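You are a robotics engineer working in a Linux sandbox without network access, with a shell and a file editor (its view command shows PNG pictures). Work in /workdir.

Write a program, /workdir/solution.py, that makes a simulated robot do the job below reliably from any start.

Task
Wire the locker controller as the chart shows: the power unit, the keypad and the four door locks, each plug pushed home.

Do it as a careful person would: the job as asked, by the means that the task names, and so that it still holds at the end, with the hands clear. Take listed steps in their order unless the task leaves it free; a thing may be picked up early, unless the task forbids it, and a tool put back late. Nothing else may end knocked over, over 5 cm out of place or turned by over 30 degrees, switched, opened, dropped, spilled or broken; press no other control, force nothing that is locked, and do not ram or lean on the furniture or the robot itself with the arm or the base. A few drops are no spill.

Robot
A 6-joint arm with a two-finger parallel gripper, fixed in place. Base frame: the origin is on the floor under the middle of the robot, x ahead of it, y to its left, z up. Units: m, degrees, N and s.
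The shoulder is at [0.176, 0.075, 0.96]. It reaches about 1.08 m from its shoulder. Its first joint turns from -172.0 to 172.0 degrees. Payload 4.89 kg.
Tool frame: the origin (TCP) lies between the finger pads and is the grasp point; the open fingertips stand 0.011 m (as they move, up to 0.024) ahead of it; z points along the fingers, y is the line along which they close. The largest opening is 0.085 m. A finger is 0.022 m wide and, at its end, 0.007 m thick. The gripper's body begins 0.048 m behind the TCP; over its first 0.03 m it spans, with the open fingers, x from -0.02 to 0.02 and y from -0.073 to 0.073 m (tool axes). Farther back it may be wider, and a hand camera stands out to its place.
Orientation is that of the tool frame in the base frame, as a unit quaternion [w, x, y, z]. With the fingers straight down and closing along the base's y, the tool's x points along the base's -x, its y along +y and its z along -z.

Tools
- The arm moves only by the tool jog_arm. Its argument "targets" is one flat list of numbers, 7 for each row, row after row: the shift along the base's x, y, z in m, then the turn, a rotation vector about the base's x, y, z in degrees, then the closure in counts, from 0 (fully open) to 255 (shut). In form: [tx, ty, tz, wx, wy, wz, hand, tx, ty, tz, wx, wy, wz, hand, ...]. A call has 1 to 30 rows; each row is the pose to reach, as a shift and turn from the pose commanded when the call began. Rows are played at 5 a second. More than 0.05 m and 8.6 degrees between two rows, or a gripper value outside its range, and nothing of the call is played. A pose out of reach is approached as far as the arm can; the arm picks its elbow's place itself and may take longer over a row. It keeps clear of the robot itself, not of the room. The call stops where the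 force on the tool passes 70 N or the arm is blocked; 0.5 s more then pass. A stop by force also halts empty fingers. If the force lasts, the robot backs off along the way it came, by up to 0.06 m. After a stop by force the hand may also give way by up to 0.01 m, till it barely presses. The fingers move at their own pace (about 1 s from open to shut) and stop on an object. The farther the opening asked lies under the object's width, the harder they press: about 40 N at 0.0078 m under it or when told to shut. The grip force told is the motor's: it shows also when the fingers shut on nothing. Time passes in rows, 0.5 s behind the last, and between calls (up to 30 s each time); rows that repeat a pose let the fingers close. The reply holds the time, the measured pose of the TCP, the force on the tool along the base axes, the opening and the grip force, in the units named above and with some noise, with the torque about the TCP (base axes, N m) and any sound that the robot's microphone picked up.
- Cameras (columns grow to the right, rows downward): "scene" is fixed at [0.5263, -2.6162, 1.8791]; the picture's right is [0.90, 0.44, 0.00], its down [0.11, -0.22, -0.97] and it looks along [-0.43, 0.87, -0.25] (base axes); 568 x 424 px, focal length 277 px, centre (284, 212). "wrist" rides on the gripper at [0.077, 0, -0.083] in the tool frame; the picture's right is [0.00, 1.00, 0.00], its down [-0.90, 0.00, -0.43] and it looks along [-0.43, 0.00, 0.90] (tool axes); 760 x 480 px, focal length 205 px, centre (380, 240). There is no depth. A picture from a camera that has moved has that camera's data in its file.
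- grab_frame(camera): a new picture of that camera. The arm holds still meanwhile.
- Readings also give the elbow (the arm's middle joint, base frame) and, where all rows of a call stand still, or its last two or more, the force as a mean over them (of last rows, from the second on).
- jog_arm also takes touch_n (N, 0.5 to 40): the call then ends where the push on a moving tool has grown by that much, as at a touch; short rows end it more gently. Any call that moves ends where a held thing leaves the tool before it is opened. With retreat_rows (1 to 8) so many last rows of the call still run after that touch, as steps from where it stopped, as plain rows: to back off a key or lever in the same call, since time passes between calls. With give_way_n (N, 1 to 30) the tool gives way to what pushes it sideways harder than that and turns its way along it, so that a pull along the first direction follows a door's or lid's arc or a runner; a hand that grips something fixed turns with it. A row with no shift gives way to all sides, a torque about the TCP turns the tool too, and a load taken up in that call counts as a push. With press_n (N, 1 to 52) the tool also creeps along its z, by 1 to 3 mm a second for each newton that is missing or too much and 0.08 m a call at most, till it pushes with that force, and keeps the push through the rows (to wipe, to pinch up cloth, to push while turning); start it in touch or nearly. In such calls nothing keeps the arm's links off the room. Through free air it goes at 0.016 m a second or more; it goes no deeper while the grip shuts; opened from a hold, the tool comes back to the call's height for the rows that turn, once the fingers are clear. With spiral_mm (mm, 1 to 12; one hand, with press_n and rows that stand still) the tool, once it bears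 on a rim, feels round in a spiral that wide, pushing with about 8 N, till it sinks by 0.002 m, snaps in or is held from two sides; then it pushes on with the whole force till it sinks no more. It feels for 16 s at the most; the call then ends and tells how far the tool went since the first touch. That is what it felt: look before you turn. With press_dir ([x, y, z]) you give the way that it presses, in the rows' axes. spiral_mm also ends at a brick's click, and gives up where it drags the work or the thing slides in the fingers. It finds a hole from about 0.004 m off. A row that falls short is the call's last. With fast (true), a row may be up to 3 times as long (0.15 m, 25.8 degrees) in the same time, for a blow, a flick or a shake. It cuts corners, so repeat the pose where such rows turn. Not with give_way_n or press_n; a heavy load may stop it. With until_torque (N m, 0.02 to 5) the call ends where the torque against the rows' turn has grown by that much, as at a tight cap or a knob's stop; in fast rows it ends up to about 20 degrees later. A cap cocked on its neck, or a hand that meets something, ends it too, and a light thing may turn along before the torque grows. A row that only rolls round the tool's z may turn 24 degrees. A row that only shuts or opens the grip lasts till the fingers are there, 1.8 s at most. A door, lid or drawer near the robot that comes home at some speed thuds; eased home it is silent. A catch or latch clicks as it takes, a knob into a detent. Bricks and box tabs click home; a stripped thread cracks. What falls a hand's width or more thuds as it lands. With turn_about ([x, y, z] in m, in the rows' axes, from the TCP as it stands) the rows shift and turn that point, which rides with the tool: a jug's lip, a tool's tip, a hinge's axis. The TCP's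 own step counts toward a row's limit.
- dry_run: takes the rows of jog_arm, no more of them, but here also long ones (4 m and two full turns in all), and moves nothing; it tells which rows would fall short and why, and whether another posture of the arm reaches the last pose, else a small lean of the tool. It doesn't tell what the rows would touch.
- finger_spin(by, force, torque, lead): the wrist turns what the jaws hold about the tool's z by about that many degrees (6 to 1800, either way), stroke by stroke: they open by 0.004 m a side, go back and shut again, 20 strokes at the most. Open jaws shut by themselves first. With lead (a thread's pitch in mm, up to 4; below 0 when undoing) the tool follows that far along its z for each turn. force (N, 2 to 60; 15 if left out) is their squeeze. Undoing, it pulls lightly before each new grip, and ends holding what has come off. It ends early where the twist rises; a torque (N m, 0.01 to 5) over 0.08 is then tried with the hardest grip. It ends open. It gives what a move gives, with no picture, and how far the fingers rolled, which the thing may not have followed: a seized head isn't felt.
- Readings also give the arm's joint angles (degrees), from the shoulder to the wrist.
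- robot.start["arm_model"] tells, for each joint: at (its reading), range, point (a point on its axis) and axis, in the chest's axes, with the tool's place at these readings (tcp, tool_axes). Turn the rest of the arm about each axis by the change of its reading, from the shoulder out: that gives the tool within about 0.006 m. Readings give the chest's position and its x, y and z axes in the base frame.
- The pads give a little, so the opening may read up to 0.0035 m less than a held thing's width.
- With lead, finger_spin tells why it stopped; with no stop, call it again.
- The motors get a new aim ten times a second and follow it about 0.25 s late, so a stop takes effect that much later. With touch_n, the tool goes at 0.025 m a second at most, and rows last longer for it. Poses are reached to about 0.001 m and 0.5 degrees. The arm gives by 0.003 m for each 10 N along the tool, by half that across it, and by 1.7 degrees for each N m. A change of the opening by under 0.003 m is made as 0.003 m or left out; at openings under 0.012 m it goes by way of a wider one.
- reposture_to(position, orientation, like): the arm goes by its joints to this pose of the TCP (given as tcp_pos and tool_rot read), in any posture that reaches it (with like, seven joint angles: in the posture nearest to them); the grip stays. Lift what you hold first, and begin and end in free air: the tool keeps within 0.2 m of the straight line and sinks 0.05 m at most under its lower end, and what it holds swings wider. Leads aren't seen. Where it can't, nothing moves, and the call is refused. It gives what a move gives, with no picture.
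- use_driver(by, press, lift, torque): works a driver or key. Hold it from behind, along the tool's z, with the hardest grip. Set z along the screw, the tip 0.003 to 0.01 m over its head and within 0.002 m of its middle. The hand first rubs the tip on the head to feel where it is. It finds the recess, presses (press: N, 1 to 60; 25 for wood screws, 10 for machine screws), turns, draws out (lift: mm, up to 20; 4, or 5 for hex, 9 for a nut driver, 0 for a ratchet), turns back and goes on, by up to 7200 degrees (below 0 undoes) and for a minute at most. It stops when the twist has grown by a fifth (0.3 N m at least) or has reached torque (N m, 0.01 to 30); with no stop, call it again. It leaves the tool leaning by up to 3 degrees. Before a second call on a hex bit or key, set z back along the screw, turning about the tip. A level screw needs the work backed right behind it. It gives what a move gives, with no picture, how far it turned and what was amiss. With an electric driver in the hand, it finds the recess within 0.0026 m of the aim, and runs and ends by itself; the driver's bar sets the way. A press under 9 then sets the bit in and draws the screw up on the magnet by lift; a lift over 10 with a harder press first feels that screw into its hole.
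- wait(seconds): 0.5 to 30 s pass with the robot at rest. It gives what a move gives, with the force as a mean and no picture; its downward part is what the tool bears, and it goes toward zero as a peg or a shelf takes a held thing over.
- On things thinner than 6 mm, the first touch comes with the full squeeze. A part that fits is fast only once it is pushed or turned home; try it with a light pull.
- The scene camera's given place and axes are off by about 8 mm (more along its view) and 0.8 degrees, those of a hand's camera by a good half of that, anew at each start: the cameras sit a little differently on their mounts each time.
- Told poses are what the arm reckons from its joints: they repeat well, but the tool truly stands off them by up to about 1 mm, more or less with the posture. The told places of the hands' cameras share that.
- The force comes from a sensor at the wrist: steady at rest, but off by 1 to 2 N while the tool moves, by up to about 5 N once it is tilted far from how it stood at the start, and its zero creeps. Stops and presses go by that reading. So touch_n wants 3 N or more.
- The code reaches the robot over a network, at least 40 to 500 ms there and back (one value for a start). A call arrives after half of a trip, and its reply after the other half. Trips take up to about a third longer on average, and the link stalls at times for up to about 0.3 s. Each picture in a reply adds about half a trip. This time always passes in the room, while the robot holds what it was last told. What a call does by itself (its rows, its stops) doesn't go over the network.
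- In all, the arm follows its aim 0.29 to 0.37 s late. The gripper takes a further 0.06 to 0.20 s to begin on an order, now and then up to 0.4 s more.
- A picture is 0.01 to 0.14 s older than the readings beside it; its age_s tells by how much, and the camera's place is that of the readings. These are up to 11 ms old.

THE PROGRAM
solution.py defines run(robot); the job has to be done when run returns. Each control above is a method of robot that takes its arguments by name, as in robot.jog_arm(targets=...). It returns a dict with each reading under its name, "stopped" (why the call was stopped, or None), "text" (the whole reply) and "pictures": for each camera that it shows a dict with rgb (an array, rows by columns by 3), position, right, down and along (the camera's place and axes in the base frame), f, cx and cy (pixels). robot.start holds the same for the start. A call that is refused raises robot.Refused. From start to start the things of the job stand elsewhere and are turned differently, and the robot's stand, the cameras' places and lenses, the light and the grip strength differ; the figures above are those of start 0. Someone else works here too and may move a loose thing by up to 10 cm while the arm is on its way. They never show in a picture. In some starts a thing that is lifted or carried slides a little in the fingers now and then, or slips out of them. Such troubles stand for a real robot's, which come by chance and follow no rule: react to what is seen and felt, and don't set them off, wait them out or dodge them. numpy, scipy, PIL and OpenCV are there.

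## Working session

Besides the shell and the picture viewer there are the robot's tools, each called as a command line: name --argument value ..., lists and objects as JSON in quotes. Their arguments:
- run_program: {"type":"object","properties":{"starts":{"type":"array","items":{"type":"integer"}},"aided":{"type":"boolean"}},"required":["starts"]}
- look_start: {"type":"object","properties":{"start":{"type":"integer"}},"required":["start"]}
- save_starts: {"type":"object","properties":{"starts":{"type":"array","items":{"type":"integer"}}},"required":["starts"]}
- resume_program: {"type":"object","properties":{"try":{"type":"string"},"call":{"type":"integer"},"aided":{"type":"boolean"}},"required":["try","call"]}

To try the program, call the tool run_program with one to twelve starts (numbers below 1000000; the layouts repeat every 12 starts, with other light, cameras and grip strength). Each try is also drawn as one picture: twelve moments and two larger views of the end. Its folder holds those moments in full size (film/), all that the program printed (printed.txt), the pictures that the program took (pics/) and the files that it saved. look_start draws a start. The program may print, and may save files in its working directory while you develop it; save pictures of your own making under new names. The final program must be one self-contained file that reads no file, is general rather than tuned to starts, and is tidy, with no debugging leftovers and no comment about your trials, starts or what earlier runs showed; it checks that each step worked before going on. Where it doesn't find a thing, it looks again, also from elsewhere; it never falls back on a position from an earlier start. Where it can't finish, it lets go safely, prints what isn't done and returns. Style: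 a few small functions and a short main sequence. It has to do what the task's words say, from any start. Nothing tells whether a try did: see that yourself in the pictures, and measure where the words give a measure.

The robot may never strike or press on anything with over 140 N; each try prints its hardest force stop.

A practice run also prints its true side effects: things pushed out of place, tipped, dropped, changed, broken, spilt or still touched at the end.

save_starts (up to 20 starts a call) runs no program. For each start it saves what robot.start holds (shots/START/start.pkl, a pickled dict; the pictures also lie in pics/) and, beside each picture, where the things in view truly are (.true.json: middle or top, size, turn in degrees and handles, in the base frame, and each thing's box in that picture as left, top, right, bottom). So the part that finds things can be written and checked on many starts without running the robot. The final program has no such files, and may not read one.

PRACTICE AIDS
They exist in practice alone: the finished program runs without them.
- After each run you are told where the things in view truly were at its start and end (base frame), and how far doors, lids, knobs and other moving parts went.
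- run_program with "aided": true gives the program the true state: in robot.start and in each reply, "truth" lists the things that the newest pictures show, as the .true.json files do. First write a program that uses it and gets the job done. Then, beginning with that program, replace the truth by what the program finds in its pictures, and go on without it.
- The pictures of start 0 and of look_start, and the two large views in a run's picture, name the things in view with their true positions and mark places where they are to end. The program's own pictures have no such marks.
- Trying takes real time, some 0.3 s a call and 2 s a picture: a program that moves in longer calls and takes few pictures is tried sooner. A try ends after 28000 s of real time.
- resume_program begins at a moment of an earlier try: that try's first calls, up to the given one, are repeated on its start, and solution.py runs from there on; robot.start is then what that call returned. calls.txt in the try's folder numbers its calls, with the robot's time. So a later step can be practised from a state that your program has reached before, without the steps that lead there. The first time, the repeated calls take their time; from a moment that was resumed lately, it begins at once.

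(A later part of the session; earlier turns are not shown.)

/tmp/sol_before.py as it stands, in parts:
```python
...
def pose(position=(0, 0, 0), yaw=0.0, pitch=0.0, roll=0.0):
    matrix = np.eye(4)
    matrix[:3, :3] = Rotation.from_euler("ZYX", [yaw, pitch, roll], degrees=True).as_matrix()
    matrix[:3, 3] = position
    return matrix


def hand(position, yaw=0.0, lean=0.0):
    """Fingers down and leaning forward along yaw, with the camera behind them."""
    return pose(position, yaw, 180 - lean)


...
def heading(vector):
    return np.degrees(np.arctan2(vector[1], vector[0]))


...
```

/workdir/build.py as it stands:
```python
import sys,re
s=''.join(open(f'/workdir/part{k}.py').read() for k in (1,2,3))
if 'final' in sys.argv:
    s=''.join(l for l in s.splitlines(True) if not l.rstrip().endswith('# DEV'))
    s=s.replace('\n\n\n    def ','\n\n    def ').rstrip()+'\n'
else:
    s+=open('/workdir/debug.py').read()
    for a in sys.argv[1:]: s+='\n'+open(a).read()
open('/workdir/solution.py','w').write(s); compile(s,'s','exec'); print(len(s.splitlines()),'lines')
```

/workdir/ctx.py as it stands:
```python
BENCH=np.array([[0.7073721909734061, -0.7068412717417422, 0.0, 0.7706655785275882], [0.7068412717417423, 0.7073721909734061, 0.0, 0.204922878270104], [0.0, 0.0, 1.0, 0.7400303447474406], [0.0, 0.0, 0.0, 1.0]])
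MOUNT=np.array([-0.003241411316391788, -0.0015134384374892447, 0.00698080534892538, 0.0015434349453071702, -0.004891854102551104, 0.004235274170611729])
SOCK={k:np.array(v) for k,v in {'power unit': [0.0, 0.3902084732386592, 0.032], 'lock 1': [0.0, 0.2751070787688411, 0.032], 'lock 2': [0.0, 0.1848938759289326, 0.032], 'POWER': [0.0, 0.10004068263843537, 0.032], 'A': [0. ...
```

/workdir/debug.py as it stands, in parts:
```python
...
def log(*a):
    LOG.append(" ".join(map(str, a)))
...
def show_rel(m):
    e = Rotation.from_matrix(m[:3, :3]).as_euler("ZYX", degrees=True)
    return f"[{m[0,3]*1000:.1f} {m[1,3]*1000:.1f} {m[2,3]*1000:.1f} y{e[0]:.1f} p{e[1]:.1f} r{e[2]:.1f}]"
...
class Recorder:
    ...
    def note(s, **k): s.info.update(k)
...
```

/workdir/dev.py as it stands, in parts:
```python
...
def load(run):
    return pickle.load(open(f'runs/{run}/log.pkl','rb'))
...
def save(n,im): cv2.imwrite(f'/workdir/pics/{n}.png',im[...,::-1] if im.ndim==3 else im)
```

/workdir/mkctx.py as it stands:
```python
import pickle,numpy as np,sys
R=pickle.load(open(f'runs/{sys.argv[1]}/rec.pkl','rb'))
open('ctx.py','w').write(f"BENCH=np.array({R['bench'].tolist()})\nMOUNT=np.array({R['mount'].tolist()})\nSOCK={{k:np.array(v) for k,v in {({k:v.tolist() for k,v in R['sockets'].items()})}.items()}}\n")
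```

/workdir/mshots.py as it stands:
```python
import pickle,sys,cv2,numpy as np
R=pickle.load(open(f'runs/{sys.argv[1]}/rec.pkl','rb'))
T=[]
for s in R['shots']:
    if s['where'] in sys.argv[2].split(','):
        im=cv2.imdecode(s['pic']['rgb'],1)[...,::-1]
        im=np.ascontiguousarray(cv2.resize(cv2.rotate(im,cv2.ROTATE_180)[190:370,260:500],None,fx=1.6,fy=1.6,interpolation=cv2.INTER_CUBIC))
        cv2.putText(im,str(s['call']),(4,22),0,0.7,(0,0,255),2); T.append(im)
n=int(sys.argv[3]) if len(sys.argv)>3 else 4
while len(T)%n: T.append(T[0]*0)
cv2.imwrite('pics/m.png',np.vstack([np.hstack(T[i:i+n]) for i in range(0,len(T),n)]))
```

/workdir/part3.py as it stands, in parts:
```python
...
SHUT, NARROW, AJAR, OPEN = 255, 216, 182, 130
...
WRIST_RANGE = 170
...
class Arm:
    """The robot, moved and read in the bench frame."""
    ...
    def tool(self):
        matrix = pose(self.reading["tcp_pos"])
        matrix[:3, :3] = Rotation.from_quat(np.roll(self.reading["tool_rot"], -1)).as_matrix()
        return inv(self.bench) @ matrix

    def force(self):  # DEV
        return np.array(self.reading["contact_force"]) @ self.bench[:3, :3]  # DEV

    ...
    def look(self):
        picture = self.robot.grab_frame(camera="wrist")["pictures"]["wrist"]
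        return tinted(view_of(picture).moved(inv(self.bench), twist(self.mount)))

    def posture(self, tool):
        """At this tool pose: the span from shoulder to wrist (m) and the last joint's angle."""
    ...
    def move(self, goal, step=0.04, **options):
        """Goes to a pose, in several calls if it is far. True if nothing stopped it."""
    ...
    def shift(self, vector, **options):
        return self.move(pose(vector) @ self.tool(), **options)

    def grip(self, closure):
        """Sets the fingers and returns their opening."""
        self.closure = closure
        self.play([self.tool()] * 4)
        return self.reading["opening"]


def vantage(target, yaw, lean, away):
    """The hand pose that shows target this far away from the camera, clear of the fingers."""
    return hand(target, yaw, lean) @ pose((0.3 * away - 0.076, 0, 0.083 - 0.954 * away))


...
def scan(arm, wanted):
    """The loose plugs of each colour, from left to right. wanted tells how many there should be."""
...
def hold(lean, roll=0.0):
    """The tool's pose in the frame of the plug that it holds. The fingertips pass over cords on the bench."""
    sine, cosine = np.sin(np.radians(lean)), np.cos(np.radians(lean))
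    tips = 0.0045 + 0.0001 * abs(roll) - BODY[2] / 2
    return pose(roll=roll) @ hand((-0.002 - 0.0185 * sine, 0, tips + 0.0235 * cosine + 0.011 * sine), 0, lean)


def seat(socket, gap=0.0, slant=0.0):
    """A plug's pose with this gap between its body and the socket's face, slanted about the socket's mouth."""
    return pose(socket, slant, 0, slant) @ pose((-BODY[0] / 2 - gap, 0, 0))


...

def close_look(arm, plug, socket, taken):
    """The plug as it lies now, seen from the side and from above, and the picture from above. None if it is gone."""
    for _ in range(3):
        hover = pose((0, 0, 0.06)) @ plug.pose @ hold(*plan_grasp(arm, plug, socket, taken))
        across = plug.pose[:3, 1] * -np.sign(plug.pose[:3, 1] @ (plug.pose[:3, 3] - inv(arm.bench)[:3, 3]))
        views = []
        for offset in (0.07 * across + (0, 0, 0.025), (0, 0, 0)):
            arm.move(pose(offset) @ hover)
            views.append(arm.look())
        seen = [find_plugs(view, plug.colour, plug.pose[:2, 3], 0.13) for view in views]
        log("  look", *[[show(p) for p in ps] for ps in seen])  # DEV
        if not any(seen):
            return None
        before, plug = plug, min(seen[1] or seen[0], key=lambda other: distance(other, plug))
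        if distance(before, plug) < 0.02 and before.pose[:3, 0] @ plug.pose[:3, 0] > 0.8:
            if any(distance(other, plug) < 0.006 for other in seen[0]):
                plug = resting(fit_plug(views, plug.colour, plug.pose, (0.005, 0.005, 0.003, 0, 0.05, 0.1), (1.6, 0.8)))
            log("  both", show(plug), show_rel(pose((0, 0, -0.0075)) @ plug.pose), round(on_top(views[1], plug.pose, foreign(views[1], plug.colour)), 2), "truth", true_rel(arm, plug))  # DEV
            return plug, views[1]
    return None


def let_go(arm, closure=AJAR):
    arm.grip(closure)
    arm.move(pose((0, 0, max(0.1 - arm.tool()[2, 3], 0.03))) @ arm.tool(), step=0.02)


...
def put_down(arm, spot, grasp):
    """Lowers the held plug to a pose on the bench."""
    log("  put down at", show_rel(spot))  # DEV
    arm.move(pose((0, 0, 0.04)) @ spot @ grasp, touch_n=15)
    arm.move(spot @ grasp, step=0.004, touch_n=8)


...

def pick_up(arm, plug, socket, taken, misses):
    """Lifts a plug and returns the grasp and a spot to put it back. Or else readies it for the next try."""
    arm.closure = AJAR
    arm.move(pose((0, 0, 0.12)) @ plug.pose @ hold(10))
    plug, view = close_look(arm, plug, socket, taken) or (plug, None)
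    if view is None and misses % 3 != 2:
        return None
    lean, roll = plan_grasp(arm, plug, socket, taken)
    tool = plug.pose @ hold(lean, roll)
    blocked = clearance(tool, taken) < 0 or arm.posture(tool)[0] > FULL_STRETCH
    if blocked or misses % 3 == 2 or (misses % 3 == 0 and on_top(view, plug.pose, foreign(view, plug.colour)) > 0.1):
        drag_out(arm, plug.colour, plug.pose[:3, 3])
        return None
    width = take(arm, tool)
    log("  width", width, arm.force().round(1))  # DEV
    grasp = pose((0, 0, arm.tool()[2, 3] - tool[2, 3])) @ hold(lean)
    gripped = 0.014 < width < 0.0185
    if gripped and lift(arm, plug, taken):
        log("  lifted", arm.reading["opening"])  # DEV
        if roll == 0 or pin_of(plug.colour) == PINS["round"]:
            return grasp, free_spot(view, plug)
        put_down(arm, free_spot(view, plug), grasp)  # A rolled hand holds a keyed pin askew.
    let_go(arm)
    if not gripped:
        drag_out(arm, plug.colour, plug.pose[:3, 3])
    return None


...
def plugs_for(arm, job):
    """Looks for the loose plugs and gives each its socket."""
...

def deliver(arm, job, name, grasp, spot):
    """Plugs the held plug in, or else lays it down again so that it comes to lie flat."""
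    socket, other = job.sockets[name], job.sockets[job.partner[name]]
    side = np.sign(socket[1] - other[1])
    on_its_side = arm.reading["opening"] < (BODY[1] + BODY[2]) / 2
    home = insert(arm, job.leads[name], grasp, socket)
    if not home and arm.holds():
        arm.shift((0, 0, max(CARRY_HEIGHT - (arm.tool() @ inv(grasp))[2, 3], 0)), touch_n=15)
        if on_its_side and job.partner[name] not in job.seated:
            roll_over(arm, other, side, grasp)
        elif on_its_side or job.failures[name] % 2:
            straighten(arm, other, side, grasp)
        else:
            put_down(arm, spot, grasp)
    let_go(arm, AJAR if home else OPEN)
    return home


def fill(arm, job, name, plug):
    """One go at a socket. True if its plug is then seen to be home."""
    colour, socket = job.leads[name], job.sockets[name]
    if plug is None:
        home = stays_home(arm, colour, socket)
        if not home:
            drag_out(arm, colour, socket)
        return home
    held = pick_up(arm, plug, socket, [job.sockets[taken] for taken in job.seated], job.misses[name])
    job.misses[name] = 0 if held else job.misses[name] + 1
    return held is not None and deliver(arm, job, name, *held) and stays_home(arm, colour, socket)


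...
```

```bash
cd /workdir && cat runs/060_start518410/log.txt runs/061_start518410/log.txt | grep -v -E "chest|elbow|joint"; python3 - <<'EOF'
import pickle,cv2,numpy as np
T=[]
for r in ('060','061'):
    R=pickle.load(open(f'/workdir/runs/{r}_start518410/rec.pkl','rb'))
    s=R['shots'][0]
    T.append(cv2.resize(cv2.rotate(cv2.imdecode(s['pic']['rgb'],1)[...,::-1],cv2.ROTATE_180)[120:400,220:560],None,fx=2.4,fy=2.4,interpolation=cv2.INTER_CUBIC))
cv2.imwrite('/workdir/pics/m.png',np.hstack(T))
EOF
```

```text
at [-1.5 0.4 0.1 y-0.2 p0.3 r-0.2] 0.0158 [0.1 -0.4 -0.1 y0 t90]
[{'name': 'green plug', 'centre': [0.775, 0.181, 0.772], 'size': [0.016, 0.015, 0.051], 'yaw': -45.0, 'tilt': 90, 'foot_top_z': [0.764, 0.78]}, {'name': 'green plug', 'centre': [0.956, 0.002, 0.772], 'size': [0.016, 0.015, 0.051], 'yaw': -46.0, 'tilt': 90, 'foot_top_z': [0.764, 0.78]}]
clock: 901.7
tcp_pos: [0.7699, 0.1766, 0.7942]
tool_rot: [0.079, -0.38, 0.921, 0.031]
contact_force: [1.4, 2.0, -0.4]
torque: [0.12, -0.11, 0.01]
opening: 0.0158
finger_force: 34.9
stopped in row 19: the force on the tool changed by as much as was asked; the commanded pose now lies on the row's line, as far along as the tool got
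at [0.9 0.1 0.4 y-0.1 p2.2 r0.4] 0.0158 [-0.8 -0.1 -0.4 y0 t89]
[{'name': 'green plug', 'centre': [0.776, 0.182, 0.772], 'size': [0.016, 0.015, 0.051], 'yaw': -45.0, 'tilt': 89, 'foot_top_z': [0.764, 0.781]}]
clock: 937.2
tcp_pos: [0.7724, 0.1784, 0.7947]
tool_rot: [0.062, -0.38, 0.922, 0.029]
contact_force: [-4.8, -2.4, 2.1]
torque: [-0.04, -0.02, 0.03]
opening: 0.0158
finger_force: 34.9
stopped in row 11: the force on the tool changed by as much as was asked; the commanded pose now lies on the row's line, as far along as the tool got
```

View /workdir/pics/m.png

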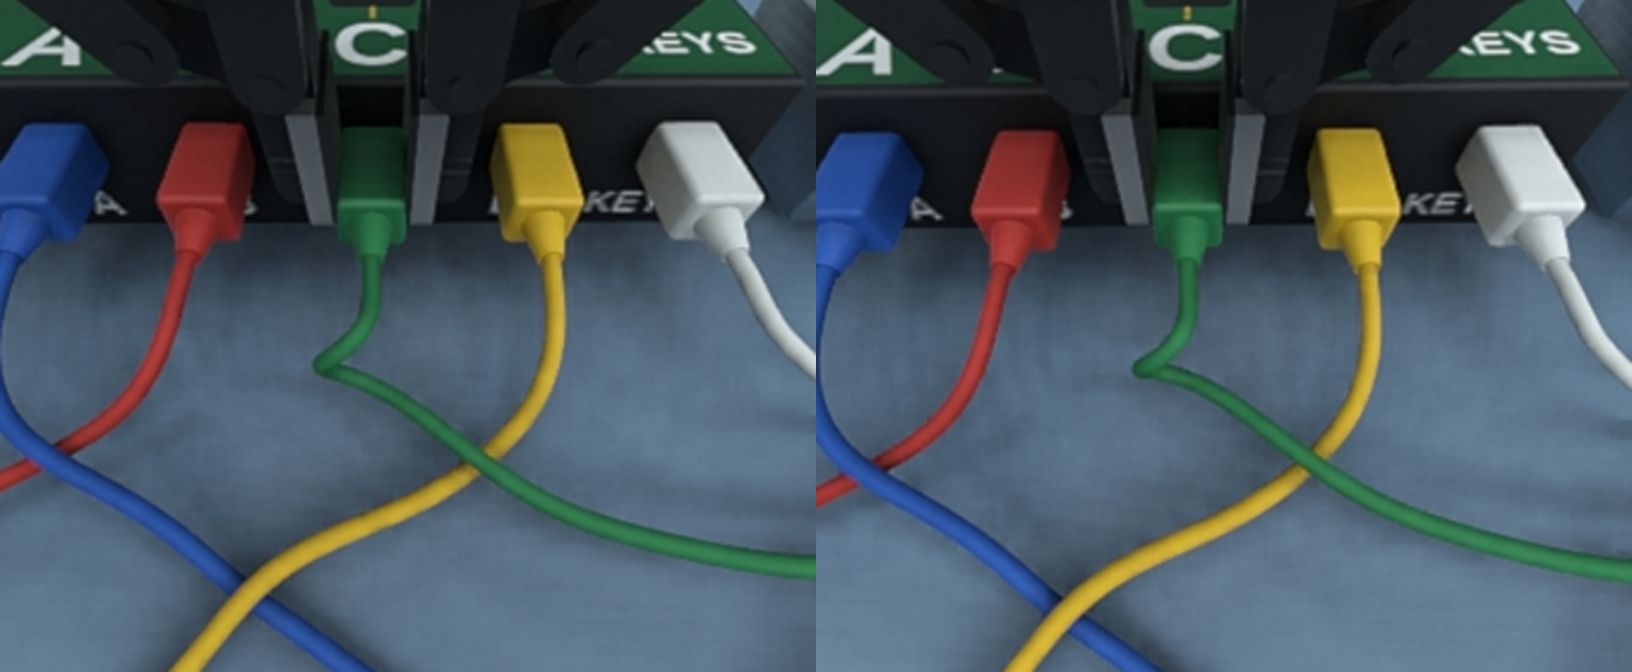

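```bash
cd /workdir && cp part3.py part3_v11.py && cp part2.py part2_v11.py && grep -l -i "nudge\|topple" *.py; cat > x18.py <<'EOF'
def tip_over(arm, spot, way, low, high):
    arm.grip(OPEN)
    arm.move(spot @ hand((0, way * 0.010, 0.022 + low - 0.0075)), step=0.004, touch_n=8)
    arm.move(spot @ hand((0, way * 0.033, 0.022 + high - 0.0075)), step=0.002, touch_n=8)
    log("  tipped", way, low, high, arm.reading["opening"])

def closeup(arm, spot):
    arm.move(pose((0, 0, 0.045)) @ spot @ hold(10))
    arm.look()

def wire(arm, job):
    name, other = "B", "lock 1"
    colour = job.leads[name]
    for anchored in (False, True):
        if anchored:
            log("# seat", other)
            if fill(arm, job, other, plugs_for(arm, job)[other]): job.seated.add(other)
        for way, low, high in ((1, 0.010, 0.021), (-1, 0.010, 0.021), (-1, 0.0135, 0.0145), (1, 0.0135, 0.0145), (1, 0.012, 0.019), (-1, 0.012, 0.019)):
            found = scan(arm, {colour: 1 if other in job.seated else 2})[colour]
            log("# tip", anchored, "call", arm.robot.n)
            held = pick_up(arm, found[-1], job.sockets[name], [], 1)
            if held:
                put_down(arm, held[1], held[0])
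                tip_over(arm, held[1], way, low, high)
                closeup(arm, held[1])
EOF
python3 build.py x18.py
```

```text
1084 lines
```

run_program --starts '[310]' --aided true

```text
start 310: the program ran to its end; ended at 902 s after 368 calls; force stops 0; side effects: none; picture: runs/062_start310/film.png
truly, at the start (base frame, m): black lead middle [0.549, 0.37, 0.743]; black plug middle [0.677, 0.235, 0.747], turned -136.0 degrees; white lead middle [0.842, -0.005, 0.743]; white plug middle [0.722, 0.135, 0.747], turned 40.0 degrees; white plug middle [0.962, -0.147, 0.747], turned -140.0 degrees; red lead middle [0.492, 0.305, 0.743]; red plug middle [0.623, 0.172, 0.747], turned -135.0 degrees; yellow lead middle [0.401, 0.214, 0.743]; yellow plug middle [0.528, 0.077, 0.747], turned -137.0 degrees; green lead middle [0.908, -0.089, 0.745]; green plug middle [0.736, -0.008, 0.747], turned 57.0 degrees; green plug middle [1.051, -0.211, 0.747], turned -123.0 degrees; blue lead middle [0.816, -0.072, 0.743]; blue plug middle [0.707, 0.08, 0.747], turned 35.0 degrees; blue plug middle [0.924, -0.226, 0.747], turned -145.0 degrees
truly, at the end (base frame, m): black lead middle [0.549, 0.37, 0.743]; black plug middle [0.42, 0.503, 0.747], turned 44.0 degrees; black plug middle [0.677, 0.235, 0.747], turned -136.0 degrees; red lead middle [0.448, 0.304, 0.75]; red plug middle [0.567, 0.391, 0.772], turned -45.0 degrees; red plug middle [0.5, 0.207, 0.747], turned -104.0 degrees; yellow lead middle [0.401, 0.214, 0.743]; yellow plug middle [0.528, 0.077, 0.747], turned -137.0 degrees; wiring chart middle [0.86, 0.435, 0.873], turned -41.0 degrees
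failures 0
Not done: no plug is home in power unit, lock 2, POWER, A, B, C, D, KEYS, lock 3, lock 4, keypad.
```

```bash
cd /workdir && grep -E "^#|width|tipped|stopped|heard" runs/062_start310/log.txt | cut -c1-70 | tr '\n' ';' | sed 's/#/\n#/g; s/  */ /g'; python3 mshots.py 062_start310 closeup 4
```

```text
# tip False call 45; width 0.016 [ 1. -0.4 -0.3]; tipped 1 0.01 0.021 0.042;
# tip False call 71; width 0.016 [ 1.1 -0.4 0. ]; tipped -1 0.01 0.021 0.042;
# tip False call 97; width 0.016 [ 0.5 -0.1 0.3]; tipped -1 0.0135 0.0145 0.042;
# tip False call 121; width 0.016 [ 0.6 -0.4 0. ]; stopped: stopped in row 11: the force on the tool changed by as muc; tipped 1 0.0135 0.0145 0.042;
# tip False call 145; width 0.016 [0.4 0.1 0.1]; tipped 1 0.012 0.019 0.042;
# tip False call 171; width 0.016 [0.6 0.7 0.1]; tipped -1 0.012 0.019 0.042;
# seat lock 1; width 0.016 [ 0.6 0.6 -0.3];
# tip True call 226; width 0.016 [ 1.8 -0.4 0.5]; tipped 1 0.01 0.021 0.042;
# tip True call 250; width 0.016 [ 1.6 -0.1 0.1]; tipped -1 0.01 0.021 0.042;
# tip True call 274; width 0.016 [ 1.4 0.1 -0.3]; tipped -1 0.0135 0.0145 0.042;
# tip True call 298; width 0.016 [1.8 0.1 0.3]; stopped: stopped in row 7: the force on the tool changed by as much; tipped 1 0.0135 0.0145 0.042;
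# tip True call 322; width 0.016 [1.8 0.9 0.8]; tipped 1 0.012 0.019 0.042;
# tip True call 348; width 0.016 [1.9 0.5 0.2]; tipped -1 0.012 0.019 0.042;
```

View /workdir/pics/m.png

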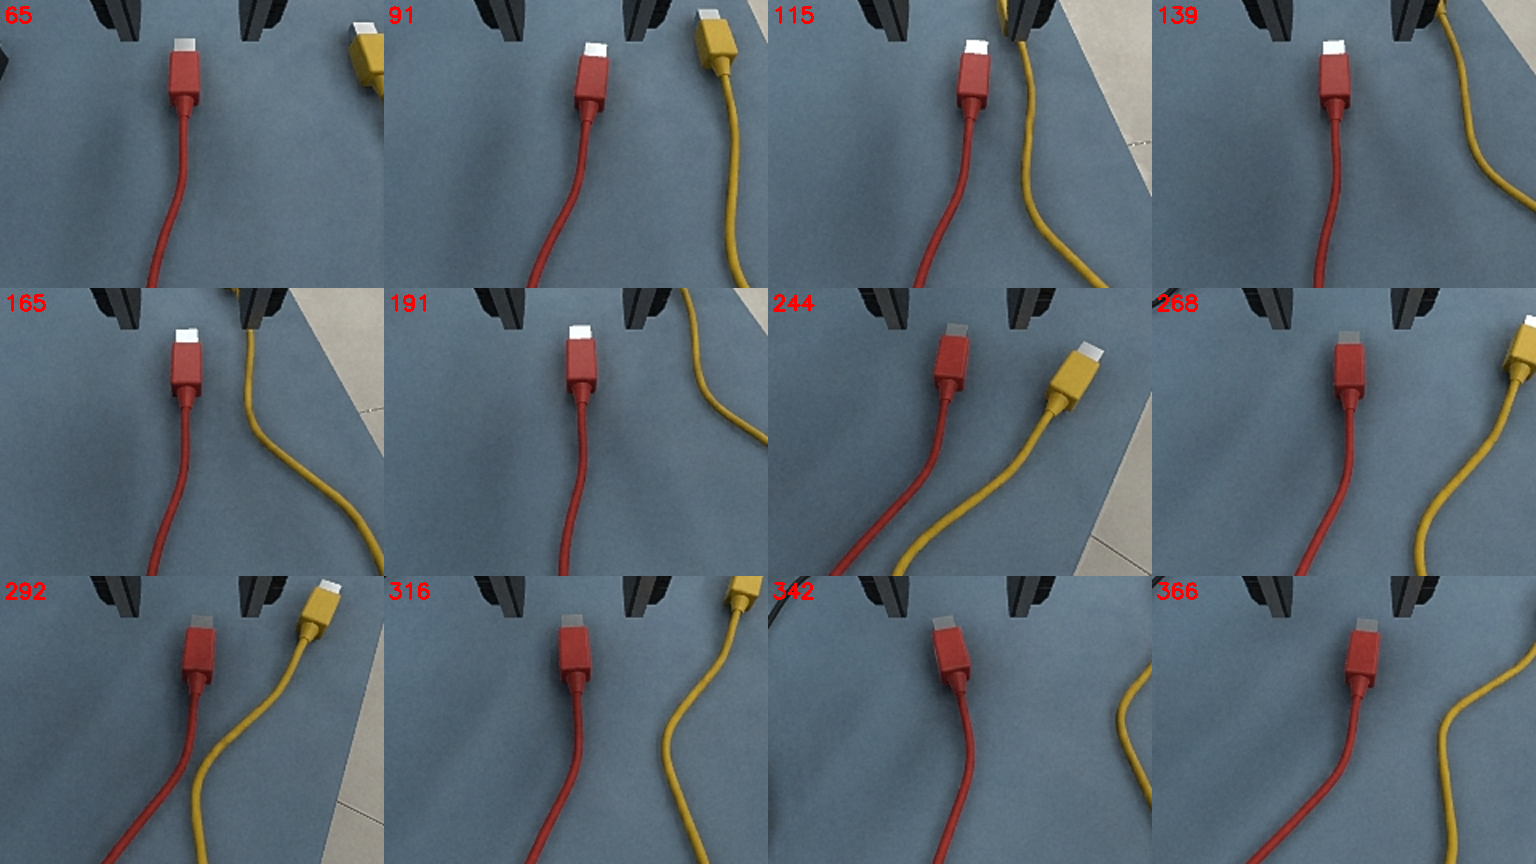

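```bash
cd /workdir && head -3 runs/048_start200/calls.txt; wc -l runs/048_start200/calls.txt; cat runs/048_start200/printed.txt; python3 - <<'EOF'
import pickle
for r in ('047_start207','048_start200','050_start73107'):
    R=pickle.load(open(f'/workdir/runs/{r}/rec.pkl','rb')); L=open(f'/workdir/runs/{r}/calls.txt').read().strip().split('\n')
    print(r,R['shots'][-1]['call'],len(L),L[-1],L[0])
EOF
python3 mkctx.py 058_start518410; cat > x18.py <<'EOF'
def tip_over(arm, spot, way, low, high):
    arm.grip(OPEN)
    arm.move(spot @ hand((0, way * 0.011, 0.022 + low - 0.0075)), step=0.004, touch_n=8)
    for part in (0.25, 0.5, 0.75, 1):
        arm.move(spot @ hand((0, way * (0.011 + 0.024 * part), 0.022 + low + part * (high - low) - 0.0075)), step=0.002, touch_n=8)
        arm.look()
    log("  tipped", way, low, high, arm.reading["opening"])
    arm.shift((0, 0, 0.03))
    arm.look()

def run(robot):
    robot = Recorder(robot)
    arm = Arm(robot); arm.bench, arm.mount = BENCH, MOUNT
    try:
        robot.note(bench=arm.bench, mount=arm.mount, sockets=SOCK)
        for way, low, high in ((1, 0.006, 0.014), (-1, 0.006, 0.014), (-1, 0.009, 0.012), (1, 0.009, 0.012), (1, 0.002, 0.018)):
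            found = scan(arm, {"green": 1})["green"]
            log("# tip", "call", arm.robot.n)
            held = pick_up(arm, found[-1], SOCK["C"], [], 1)
            if held:
                put_down(arm, held[1], held[0])
                tip_over(arm, held[1], way, low, high)
    finally:
        robot.save()
EOF
python3 build.py ctx.py x18.py
```

```text
1 3.3 s jog_arm
2 3.5 s grab_frame
3 7.3 s jog_arm
1249 runs/048_start200/calls.txt
failures 0
047_start207 63 746 746 1774.9 s grab_frame 1 2.8 s jog_arm
048_start200 174 1249 1249 2732.1 s grab_frame 1 3.3 s jog_arm
050_start73107 218 308 308 765.2 s grab_frame 1 4.0 s jog_arm
1087 lines
```

resume_program --try "057_start518410" --call 407 --aided true

```text
start 518410: the program ran to its end; ended at 1293 s after 157 calls; force stops 0; side effects: none; picture: runs/063_start518410/film.png
truly, at the start (base frame, m): black lead middle [0.549, 0.37, 0.743]; black plug middle [0.42, 0.503, 0.747], turned 44.0 degrees; black plug middle [0.677, 0.235, 0.747], turned -136.0 degrees; white lead middle [0.842, -0.005, 0.743]; white plug middle [0.722, 0.135, 0.747], turned 40.0 degrees; white plug middle [0.962, -0.147, 0.747], turned -140.0 degrees; red lead middle [0.492, 0.305, 0.743]; red plug middle [0.359, 0.438, 0.747], turned 45.0 degrees; red plug middle [0.623, 0.172, 0.747], turned -135.0 degrees; yellow lead middle [0.401, 0.214, 0.743]; yellow plug middle [0.528, 0.077, 0.747], turned -137.0 degrees; green lead middle [0.908, -0.089, 0.745]; green plug middle [0.736, -0.008, 0.747], turned 57.0 degrees; green plug middle [1.051, -0.211, 0.747], turned -123.0 degrees; blue lead middle [0.816, -0.072, 0.743]; blue plug middle [0.707, 0.08, 0.747], turned 35.0 degrees
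truly, at the end (base frame, m): white lead middle [0.891, -0.022, 0.758]; white plug middle [0.831, 0.124, 0.772], turned -43.0 degrees; red lead middle [0.603, 0.245, 0.756]; yellow lead middle [0.659, 0.182, 0.758]; yellow plug middle [0.804, 0.154, 0.772], turned -45.0 degrees; green lead middle [0.801, 0.04, 0.755]; green plug middle [0.673, 0.065, 0.75], turned 69.0 degrees; blue lead middle [0.748, 0.094, 0.756]; blue plug middle [0.893, 0.065, 0.772], turned -46.0 degrees; wiring chart middle [0.86, 0.435, 0.873], turned -41.0 degrees
failures 0
```

```bash
cd /workdir && grep -E "^#|width|tipped|stopped|heard|both" runs/063_start518410/log.txt | cut -c1-90 | tr '\n' ';' | sed 's/#/\n#/g; s/  */ /g'; cat > zshots.py <<'EOF'
import pickle,sys,cv2,numpy as np
R=pickle.load(open(f'runs/{sys.argv[1]}/rec.pkl','rb'))
T=[]
for s in R['shots']:
    if s['where'] in sys.argv[2].split(','):
        im=cv2.imdecode(s['pic']['rgb'],1)[...,::-1]
        im=np.ascontiguousarray(cv2.resize(cv2.rotate(im,cv2.ROTATE_180)[140:270,310:450],None,fx=2,fy=2,interpolation=cv2.INTER_CUBIC))
        cv2.putText(im,str(s['call']),(4,252),0,0.6,(0,0,255),2); T.append(im)
n=int(sys.argv[3]) if len(sys.argv)>3 else 4
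while len(T)%n: T.append(T[0]*0)
cv2.imwrite('pics/m.png',np.vstack([np.hstack(T[i:i+n]) for i in range(0,len(T),n)]))
EOF
python3 zshots.py 063_start518410 tip_over 5
```

```text
# tip call 6; both green(-222,-51,-152d s0.57) [-222.0 -51.4 2.7 y-151.8 p11.3 r0.0] 0.0 truth [0.3 -0; width 0.0152 [-0.6 -0.7 0.9]; tipped 1 0.006 0.014 0.0419;
# tip call 41; both green(-192,-66,-127d s0.56) [-192.4 -65.6 2.7 y-127.4 p11.1 r0.0] 0.0 truth [0.0 -0; width 0.0149 [-0.4 -1.2 1.5]; tipped -1 0.006 0.014 0.0419;
# tip call 74; both green(-196,-31,-158d s0.53) [-195.9 -31.5 2.2 y-158.2 p8.9 r0.0] 0.0 truth [-0.3 0.; width 0.0149 [-0.1 -0.6 1. ]; tipped -1 0.009 0.012 0.0419;
# tip call 107; both green(-180,-4,-179d s0.57) [-180.2 -4.3 1.7 y-179.2 p7.0 r0.0] 0.0 truth [0.5 0.2 0; width 0.0152 [-1.5 -0.2 1.2]; tipped 1 0.009 0.012 0.0419;
# tip call 141;
```

View /workdir/pics/m.png

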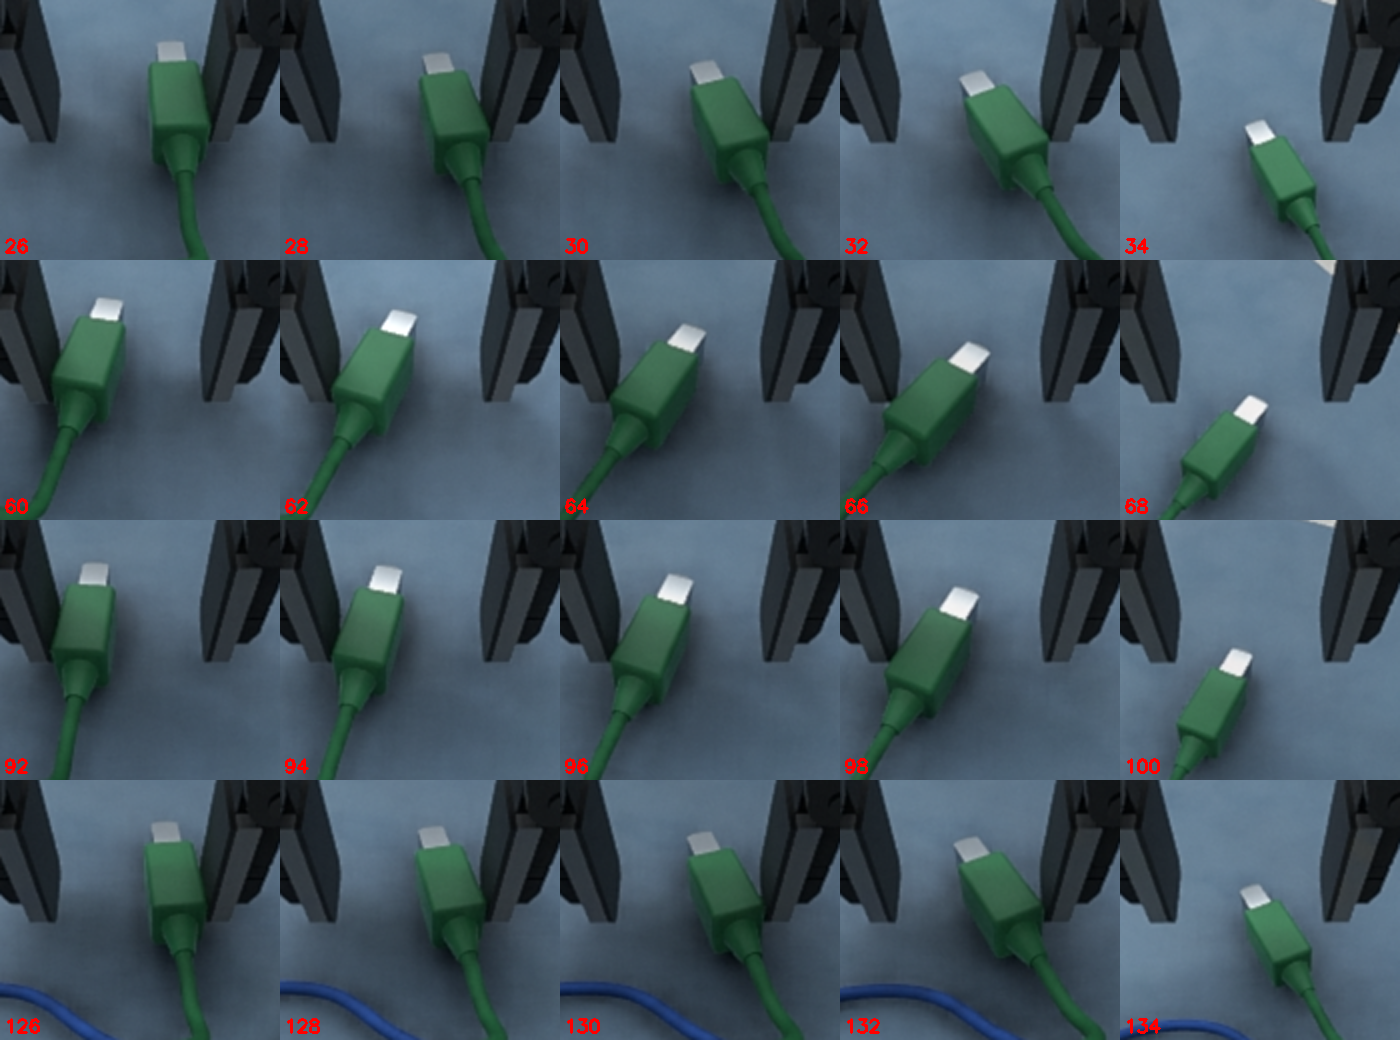

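```bash
cd /workdir && cat > x19.py <<'EOF'
def flip(arm, anchor, side, roll, grasp, height=0.07):
    way = pose((-0.04, anchor[1], height), 115 * side)
    rolled = pose(roll=roll) @ grasp
    if arm.move(way @ pose((0.30, 0, 0)) @ grasp, touch_n=12):
        arm.move(way @ pose((0.42, 0, 0)) @ grasp, step=0.002, touch_n=3.5)
    log("  taut", show_rel(inv(way) @ arm.tool() @ inv(grasp)), arm.force().round(1))
    arm.look()
    if arm.move(way @ pose((0.33, 0, 0)) @ rolled, touch_n=12):
        arm.move(way @ pose((0.42, 0, 0)) @ rolled, step=0.002, touch_n=3.5)
    log("  flip at", roll, show_rel(inv(way) @ arm.tool() @ inv(grasp)), arm.force().round(1))
    arm.grip(OPEN)
    arm.look()
    arm.shift(0.04 * way[:3, 0])
    arm.look()
    arm.move(arm.tool() @ inv(rolled) @ grasp)

def overview(arm, y):
    arm.move(vantage((-0.06, y, 0), 0, 0, 0.26))
    arm.look()
    arm.move(vantage((-0.12, y, 0.02), 0, 55, 0.2))
    arm.look()

def run(robot):
    robot = Recorder(robot)
    arm = Arm(robot); arm.bench, arm.mount = BENCH, MOUNT
    colour, name, other = "green", "C", "lock 4"
    side = 1
    try:
        robot.note(bench=arm.bench, mount=arm.mount, sockets=SOCK)
        overview(arm, -0.1)
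        for roll in (-80, 80):
            found = scan(arm, {colour: 1})[colour]
            log("# flip", name, roll)
            held = pick_up(arm, found[0], SOCK[name], [], 1)
            if held:
                flip(arm, SOCK[other], side, roll, held[0])
                let_go(arm, OPEN)
            overview(arm, -0.1)
    finally:
        robot.save()
EOF
sed -i 's/for roll in (-80, 80)/for roll in (-80, -80)/; s/115 \* side/108 * side/' x19.py
python3 build.py ctx.py x19.py
```

```text
1103 lines
```

resume_program --try "057_start518410" --call 407 --aided true

```text
start 518410: the program ran to its end; ended at 1128 s after 66 calls; force stops 0; side effects: none; picture: runs/064_start518410/film.png
truly, at the start (base frame, m): black lead middle [0.549, 0.37, 0.743]; black plug middle [0.42, 0.503, 0.747], turned 44.0 degrees; black plug middle [0.677, 0.235, 0.747], turned -136.0 degrees; white lead middle [0.842, -0.005, 0.743]; white plug middle [0.722, 0.135, 0.747], turned 40.0 degrees; white plug middle [0.962, -0.147, 0.747], turned -140.0 degrees; red lead middle [0.492, 0.305, 0.743]; red plug middle [0.359, 0.438, 0.747], turned 45.0 degrees; red plug middle [0.623, 0.172, 0.747], turned -135.0 degrees; yellow lead middle [0.401, 0.214, 0.743]; yellow plug middle [0.528, 0.077, 0.747], turned -137.0 degrees; green lead middle [0.908, -0.089, 0.745]; green plug middle [0.736, -0.008, 0.747], turned 57.0 degrees; green plug middle [1.051, -0.211, 0.747], turned -123.0 degrees; blue lead middle [0.816, -0.072, 0.743]; blue plug middle [0.707, 0.08, 0.747], turned 35.0 degrees
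truly, at the end (base frame, m): black lead middle [0.545, 0.325, 0.76]; black plug middle [0.485, 0.471, 0.772], turned -44.0 degrees; black plug middle [0.69, 0.266, 0.772], turned -45.0 degrees; white lead middle [0.892, -0.021, 0.758]; white plug middle [0.831, 0.124, 0.772], turned -44.0 degrees; white plug middle [1.036, -0.081, 0.772], turned -46.0 degrees; red lead middle [0.603, 0.245, 0.755]; red plug middle [0.567, 0.391, 0.772], turned -45.0 degrees; red plug middle [0.748, 0.21, 0.772], turned -46.0 degrees; yellow lead middle [0.66, 0.183, 0.757]; yellow plug middle [0.631, 0.327, 0.772], turned -45.0 degrees; yellow plug middle [0.804, 0.154, 0.772], turned -45.0 degrees; green lead middle [0.784, 0.046, 0.755]; green plug middle [0.64, 0.139, 0.755], turned -8.0 degrees; green plug middle [0.956, 0.002, 0.772], turned -47.0 degrees; blue lead middle [0.748, 0.094, 0.757]
failures 0
```

```bash
cd /workdir && grep -E "^#|width|taut|flip|heard|both" runs/064_start518410/log.txt | cut -c1-90 | tr '\n' ';' | sed 's/#/\n#/g; s/  */ /g'; cat > oshots.py <<'EOF'
import pickle,sys,cv2,numpy as np
R=pickle.load(open(f'runs/{sys.argv[1]}/rec.pkl','rb'))
T=[]
for s in R['shots']:
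    if s['where'] in sys.argv[2].split(','):
        im=cv2.imdecode(s['pic']['rgb'],1)[...,::-1]
        im=np.ascontiguousarray(cv2.rotate(im,cv2.ROTATE_180)[160:440,200:560])
        cv2.putText(im,str(s['call']),(4,272),0,0.6,(0,0,255),2); T.append(im)
n=int(sys.argv[3]) if len(sys.argv)>3 else 4
while len(T)%n: T.append(T[0]*0)
cv2.imwrite('pics/m.png',np.vstack([np.hstack(T[i:i+n]) for i in range(0,len(T),n)]))
EOF
python3 oshots.py 064_start518410 overview,flip 5
```

```text
# flip C -80;
# flip C -80; both green(-222,-51,-152d s0.55) [-221.8 -51.2 2.8 y-151.9 p11.4 r0.0] 0.0 truth [0.6 -0; width 0.0149 [-0.9 -0.2 0.8]; taut [361.3 0.6 -0.4 y0.1 p-0.2 r0.1] [-0.1 -2.8 0. ]; flip at -80 [328.9 6.7 -3.7 y-117.0 p0.8 r-26.4] [ 3.2 -9.7 0.4];
```

View /workdir/pics/m.png

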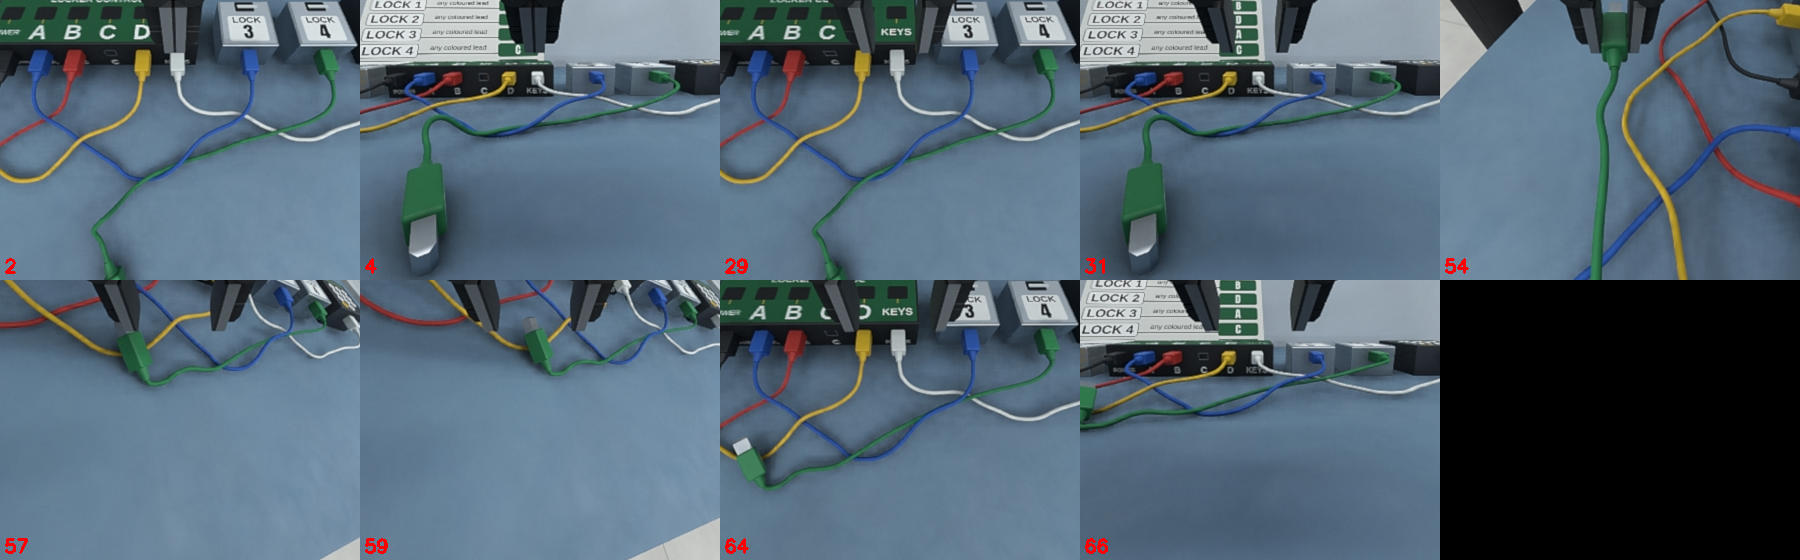

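```bash
cd /workdir && python3 - <<'EOF'
s=open('part3.py').read()
s=s.replace('''def close_look(arm''','''def way_round(arm, plug, socket, side, grasp):
    """The hand's half turn about its fingers, if only that lets the wrist swing the plug home without a loop.

    side is 1 if the socket lies to the left of the lead's other end, or else -1.
    """
    swing = heading((pose(yaw=-90 * side) @ plug.pose)[:, 0]) + 90 * side
    for turn in (pose(), pose(yaw=180)):
        first, last = (arm.posture(end @ grasp @ turn)[1] for end in (plug.pose, seat(socket)))
        if max(abs(first), abs(last)) < WRIST_RANGE and abs(last - first - swing) < 180:
            if turn[0, 0] < 0: log("  reversed", round(first), round(last))  # DEV
            return turn
    return pose()


def close_look(arm''',1)
s=s.replace("def pick_up(arm, plug, socket, taken, misses):","def pick_up(arm, plug, socket, side, taken, misses):")
s=s.replace('''    tool = plug.pose @ hold(lean, roll)
    blocked''','''    turn = way_round(arm, plug, socket, side, hold(lean))
    tool = plug.pose @ hold(lean, roll) @ turn
    blocked''')
s=s.replace("tool[2, 3])) @ hold(lean)\n","tool[2, 3])) @ hold(lean) @ turn\n")
s=s.replace('''def deliver(arm, job, name, grasp, spot):''','''def deliver(arm, job, name, side, grasp, spot):''')
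s=s.replace('''    side = np.sign(socket[1] - other[1])
''','')
s=s.replace('''    held = pick_up(arm, plug, socket, [job''','''    side = np.sign(socket[1] - job.sockets[job.partner[name]][1])
    held = pick_up(arm, plug, socket, side, [job''')
s=s.replace("deliver(arm, job, name, *held)","deliver(arm, job, name, side, *held)")
open('part3.py','w').write(s)
EOF
diff part3_v11.py part3.py | head -60; cat > x19.py <<'EOF'
def taut(arm, way, grasp):
    if arm.move(way @ pose((0.33, 0, 0)) @ grasp, touch_n=12):
        arm.move(way @ pose((0.365, 0, 0)) @ grasp, step=0.002, touch_n=4) and arm.move(way @ pose((0.42, 0, 0)) @ grasp, step=0.001, touch_n=4)

def flip(arm, anchor, side, rolls, grasp, height=0.07):
    way = pose((-0.04, anchor[1], height), 115 * side)
    for roll in rolls:
        rolled = pose(roll=roll) @ grasp
        taut(arm, way, rolled)
        log("  taut", roll, show_rel(inv(way) @ arm.tool() @ inv(grasp)), arm.force().round(1), arm.reading["torque"])
    arm.grip(OPEN)
    arm.look()
    arm.shift(0.04 * way[:3, 0])
    arm.look()
    arm.move(arm.tool() @ inv(rolled) @ grasp)
    arm.look()

def overview(arm, y):
    arm.move(vantage((-0.10, y, 0), 0, 0, 0.22))
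    arm.look()

def run(robot):
    robot = Recorder(robot)
    arm = Arm(robot); arm.bench, arm.mount = BENCH, MOUNT
    colour, name, other = "green", "C", "lock 4"
    side = 1
    try:
        robot.note(bench=arm.bench, mount=arm.mount, sockets=SOCK)
        todo = [(0, 30, 60, 0, -30, -60, -80), (0, 40, -40, -80)]
        for _ in range(4):
            if not todo: break
            found = scan(arm, {colour: 1})[colour]
            log("# flip", name)
            held = pick_up(arm, found[0], SOCK[name], side, [], 1)
            if held:
                flip(arm, SOCK[other], side, todo.pop(0), held[0])
                let_go(arm, OPEN)
                overview(arm, 0)
    finally:
        robot.save()

def way_round(*a): return pose(yaw=180)
EOF
python3 build.py ctx.py x19.py; grep -A12 "^# flip" runs/064_start518410/log.txt | head -12 | cut -c1-160
```

```text
252a253,266
> def way_round(arm, plug, socket, side, grasp):
>     """The hand's half turn about its fingers, if only that lets the wrist swing the plug home without a loop.
> 
>     side is 1 if the socket lies to the left of the lead's other end, or else -1.
>     """
>     swing = heading((pose(yaw=-90 * side) @ plug.pose)[:, 0]) + 90 * side
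>     for turn in (pose(), pose(yaw=180)):
>         first, last = (arm.posture(end @ grasp @ turn)[1] for end in (plug.pose, seat(socket)))
>         if max(abs(first), abs(last)) < WRIST_RANGE and abs(last - first - swing) < 180:
>             if turn[0, 0] < 0: log("  reversed", round(first), round(last))  # DEV
>             return turn
>     return pose()
> 
> 
390c404
< def pick_up(arm, plug, socket, taken, misses):
---
> def pick_up(arm, plug, socket, side, taken, misses):
398c412,413
<     tool = plug.pose @ hold(lean, roll)
---
>     turn = way_round(arm, plug, socket, side, hold(lean))
>     tool = plug.pose @ hold(lean, roll) @ turn
405c420
<     grasp = pose((0, 0, arm.tool()[2, 3] - tool[2, 3])) @ hold(lean)
---
>     grasp = pose((0, 0, arm.tool()[2, 3] - tool[2, 3])) @ hold(lean) @ turn
495c510
< def deliver(arm, job, name, grasp, spot):
---
> def deliver(arm, job, name, side, grasp, spot):
498d512
<     side = np.sign(socket[1] - other[1])
521c535,536
<     held = pick_up(arm, plug, socket, [job.sockets[taken] for taken in job.seated], job.misses[name])
---
>     side = np.sign(socket[1] - job.sockets[job.partner[name]][1])
>     held = pick_up(arm, plug, socket, side, [job.sockets[taken] for taken in job.seated], job.misses[name])
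523c538
<     return held is not None and deliver(arm, job, name, *held) and stays_home(arm, colour, socket)
---
>     return held is not None and deliver(arm, job, name, side, *held) and stays_home(arm, colour, socket)
1120 lines
# flip C -80
  plan [ 0. 10.  0.]
  look ['green(-222,-53,-156d s0.69)'] ['green(-226,-53,26d s0.57)']
  plan [ 0. 10.  0.]
  look ['green(-223,-54,-154d s0.67)'] ['green(-220,-50,-153d s0.55)']
  plan [ 0. 10.  0.]
  look ['green(-221,-53,-156d s0.66)'] ['green(-226,-53,26d s0.56)']
# flip C -80
  plan [ 0. 10.  0.]
  look ['green(-221,-53,-157d s0.70)'] ['green(-222,-51,-154d s0.56)']
  both green(-222,-51,-152d s0.55) [-221.8 -51.2 2.8 y-151.9 p11.4 r0.0] 0.0 truth [0.6 -0.3 0.1 y-92 t79]
  plan [ 0. 10.  0.]
```

resume_program --try "057_start518410" --call 407 --aided true

```text
start 518410: the program ran to its end; ended at 1222 s after 93 calls; force stops 0; side effects: none; picture: runs/065_start518410/film.png
truly, at the start (base frame, m): black lead middle [0.549, 0.37, 0.743]; black plug middle [0.42, 0.503, 0.747], turned 44.0 degrees; black plug middle [0.677, 0.235, 0.747], turned -136.0 degrees; white lead middle [0.842, -0.005, 0.743]; white plug middle [0.722, 0.135, 0.747], turned 40.0 degrees; white plug middle [0.962, -0.147, 0.747], turned -140.0 degrees; red lead middle [0.492, 0.305, 0.743]; red plug middle [0.359, 0.438, 0.747], turned 45.0 degrees; red plug middle [0.623, 0.172, 0.747], turned -135.0 degrees; yellow lead middle [0.401, 0.214, 0.743]; yellow plug middle [0.528, 0.077, 0.747], turned -137.0 degrees; green lead middle [0.908, -0.089, 0.745]; green plug middle [0.736, -0.008, 0.747], turned 57.0 degrees; green plug middle [1.051, -0.211, 0.747], turned -123.0 degrees; blue lead middle [0.816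, -0.072, 0.743]; blue plug middle [0.707, 0.08, 0.747], turned 35.0 degrees
truly, at the end (base frame, m): black lead middle [0.545, 0.325, 0.76]; black plug middle [0.485, 0.471, 0.772], turned -44.0 degrees; black plug middle [0.69, 0.266, 0.771], turned -45.0 degrees; white lead middle [0.891, -0.022, 0.759]; white plug middle [0.831, 0.124, 0.772], turned -43.0 degrees; white plug middle [1.036, -0.081, 0.772], turned -46.0 degrees; red lead middle [0.603, 0.245, 0.756]; red plug middle [0.567, 0.391, 0.772], turned -45.0 degrees; red plug middle [0.748, 0.21, 0.772], turned -46.0 degrees; yellow lead middle [0.659, 0.182, 0.758]; yellow plug middle [0.631, 0.327, 0.772], turned -45.0 degrees; green lead middle [0.784, 0.048, 0.758]; green plug middle [0.606, 0.126, 0.748], turned -22.0 degrees; green plug middle [0.956, 0.002, 0.772], turned -47.0 degrees; blue lead middle [0.748, 0.093, 0.757]; blue plug middle [0.892, 0.065, 0.772], turned -46.0 degrees
failures 0
```

```bash
cd /workdir && grep -E "^#|width|taut|flip|heard|both" runs/065_start518410/log.txt | cut -c1-120; python3 oshots.py 065_start518410 overview,flip 4
```

```text
# flip C
  both green(-222,-51,-152d s0.60) [-222.2 -51.4 2.7 y-152.0 p11.0 r-0.0] 0.0 truth [0.2 -0.4 0.1 y-92 t79]
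  width 0.0152 [-1.1 -0.5  0.6]
  taut 0 [367.6 0.9 1.2 y0.1 p0.2 r-0.0] [ 0.9 -4.9 -1.1] [0.11, -0.23, -0.02]
  taut 30 [367.8 -0.4 -0.5 y-0.1 p-0.0 r30.0] [-0.7 -4.1 -1.6] [0.14, -0.27, 0.13]
  taut 60 [367.8 -0.8 -1.2 y0.2 p-0.1 r59.9] [-2.3 -4.3 -2.7] [0.0, -0.12, 0.23]
  taut 0 [368.1 0.8 0.0 y0.4 p0.2 r-0.2] [ 0.9 -4.1  0. ] [0.05, -0.25, -0.01]
  taut -30 [364.7 -0.7 -0.7 y0.2 p-0.0 r-29.8] [ 0.6 -0.9  0.7] [-0.11, -0.13, -0.07]
  taut -60 [368.2 0.1 0.5 y-0.2 p0.3 r-59.7] [ 3.7 -2.6  1.1] [-0.33, -0.03, -0.18]
  taut -80 [367.2 0.6 0.9 y-0.5 p0.4 r-80.1] [ 2.8 -1.   1.3] [-0.23, 0.02, -0.34]
# flip C
  both green(-166,60,112d s0.50) [-166.0 60.5 0.0 y111.6 p0.0 r0.0] 0.0 truth [0.6 1.3 0.5 y-89 t90]
  width 0.0152 [-1.3  0.4  1.2]
  taut 0 [367.1 0.4 0.2 y0.4 p0.3 r-0.1] [ 1.5 -4.7 -0.1] [0.02, -0.24, 0.0]
  taut 40 [366.9 -0.0 -0.4 y-0.1 p0.5 r39.9] [-0.9 -5.2 -1.9] [0.16, -0.2, 0.11]
  taut -40 [366.3 0.7 0.1 y-0.3 p0.4 r-39.9] [ 2.9 -2.8  1.1] [-0.32, -0.07, -0.08]
  taut -80 [366.8 0.9 1.0 y-0.5 p0.1 r-80.0] [ 3.  -1.7  0.5] [-0.11, 0.01, -0.33]
```

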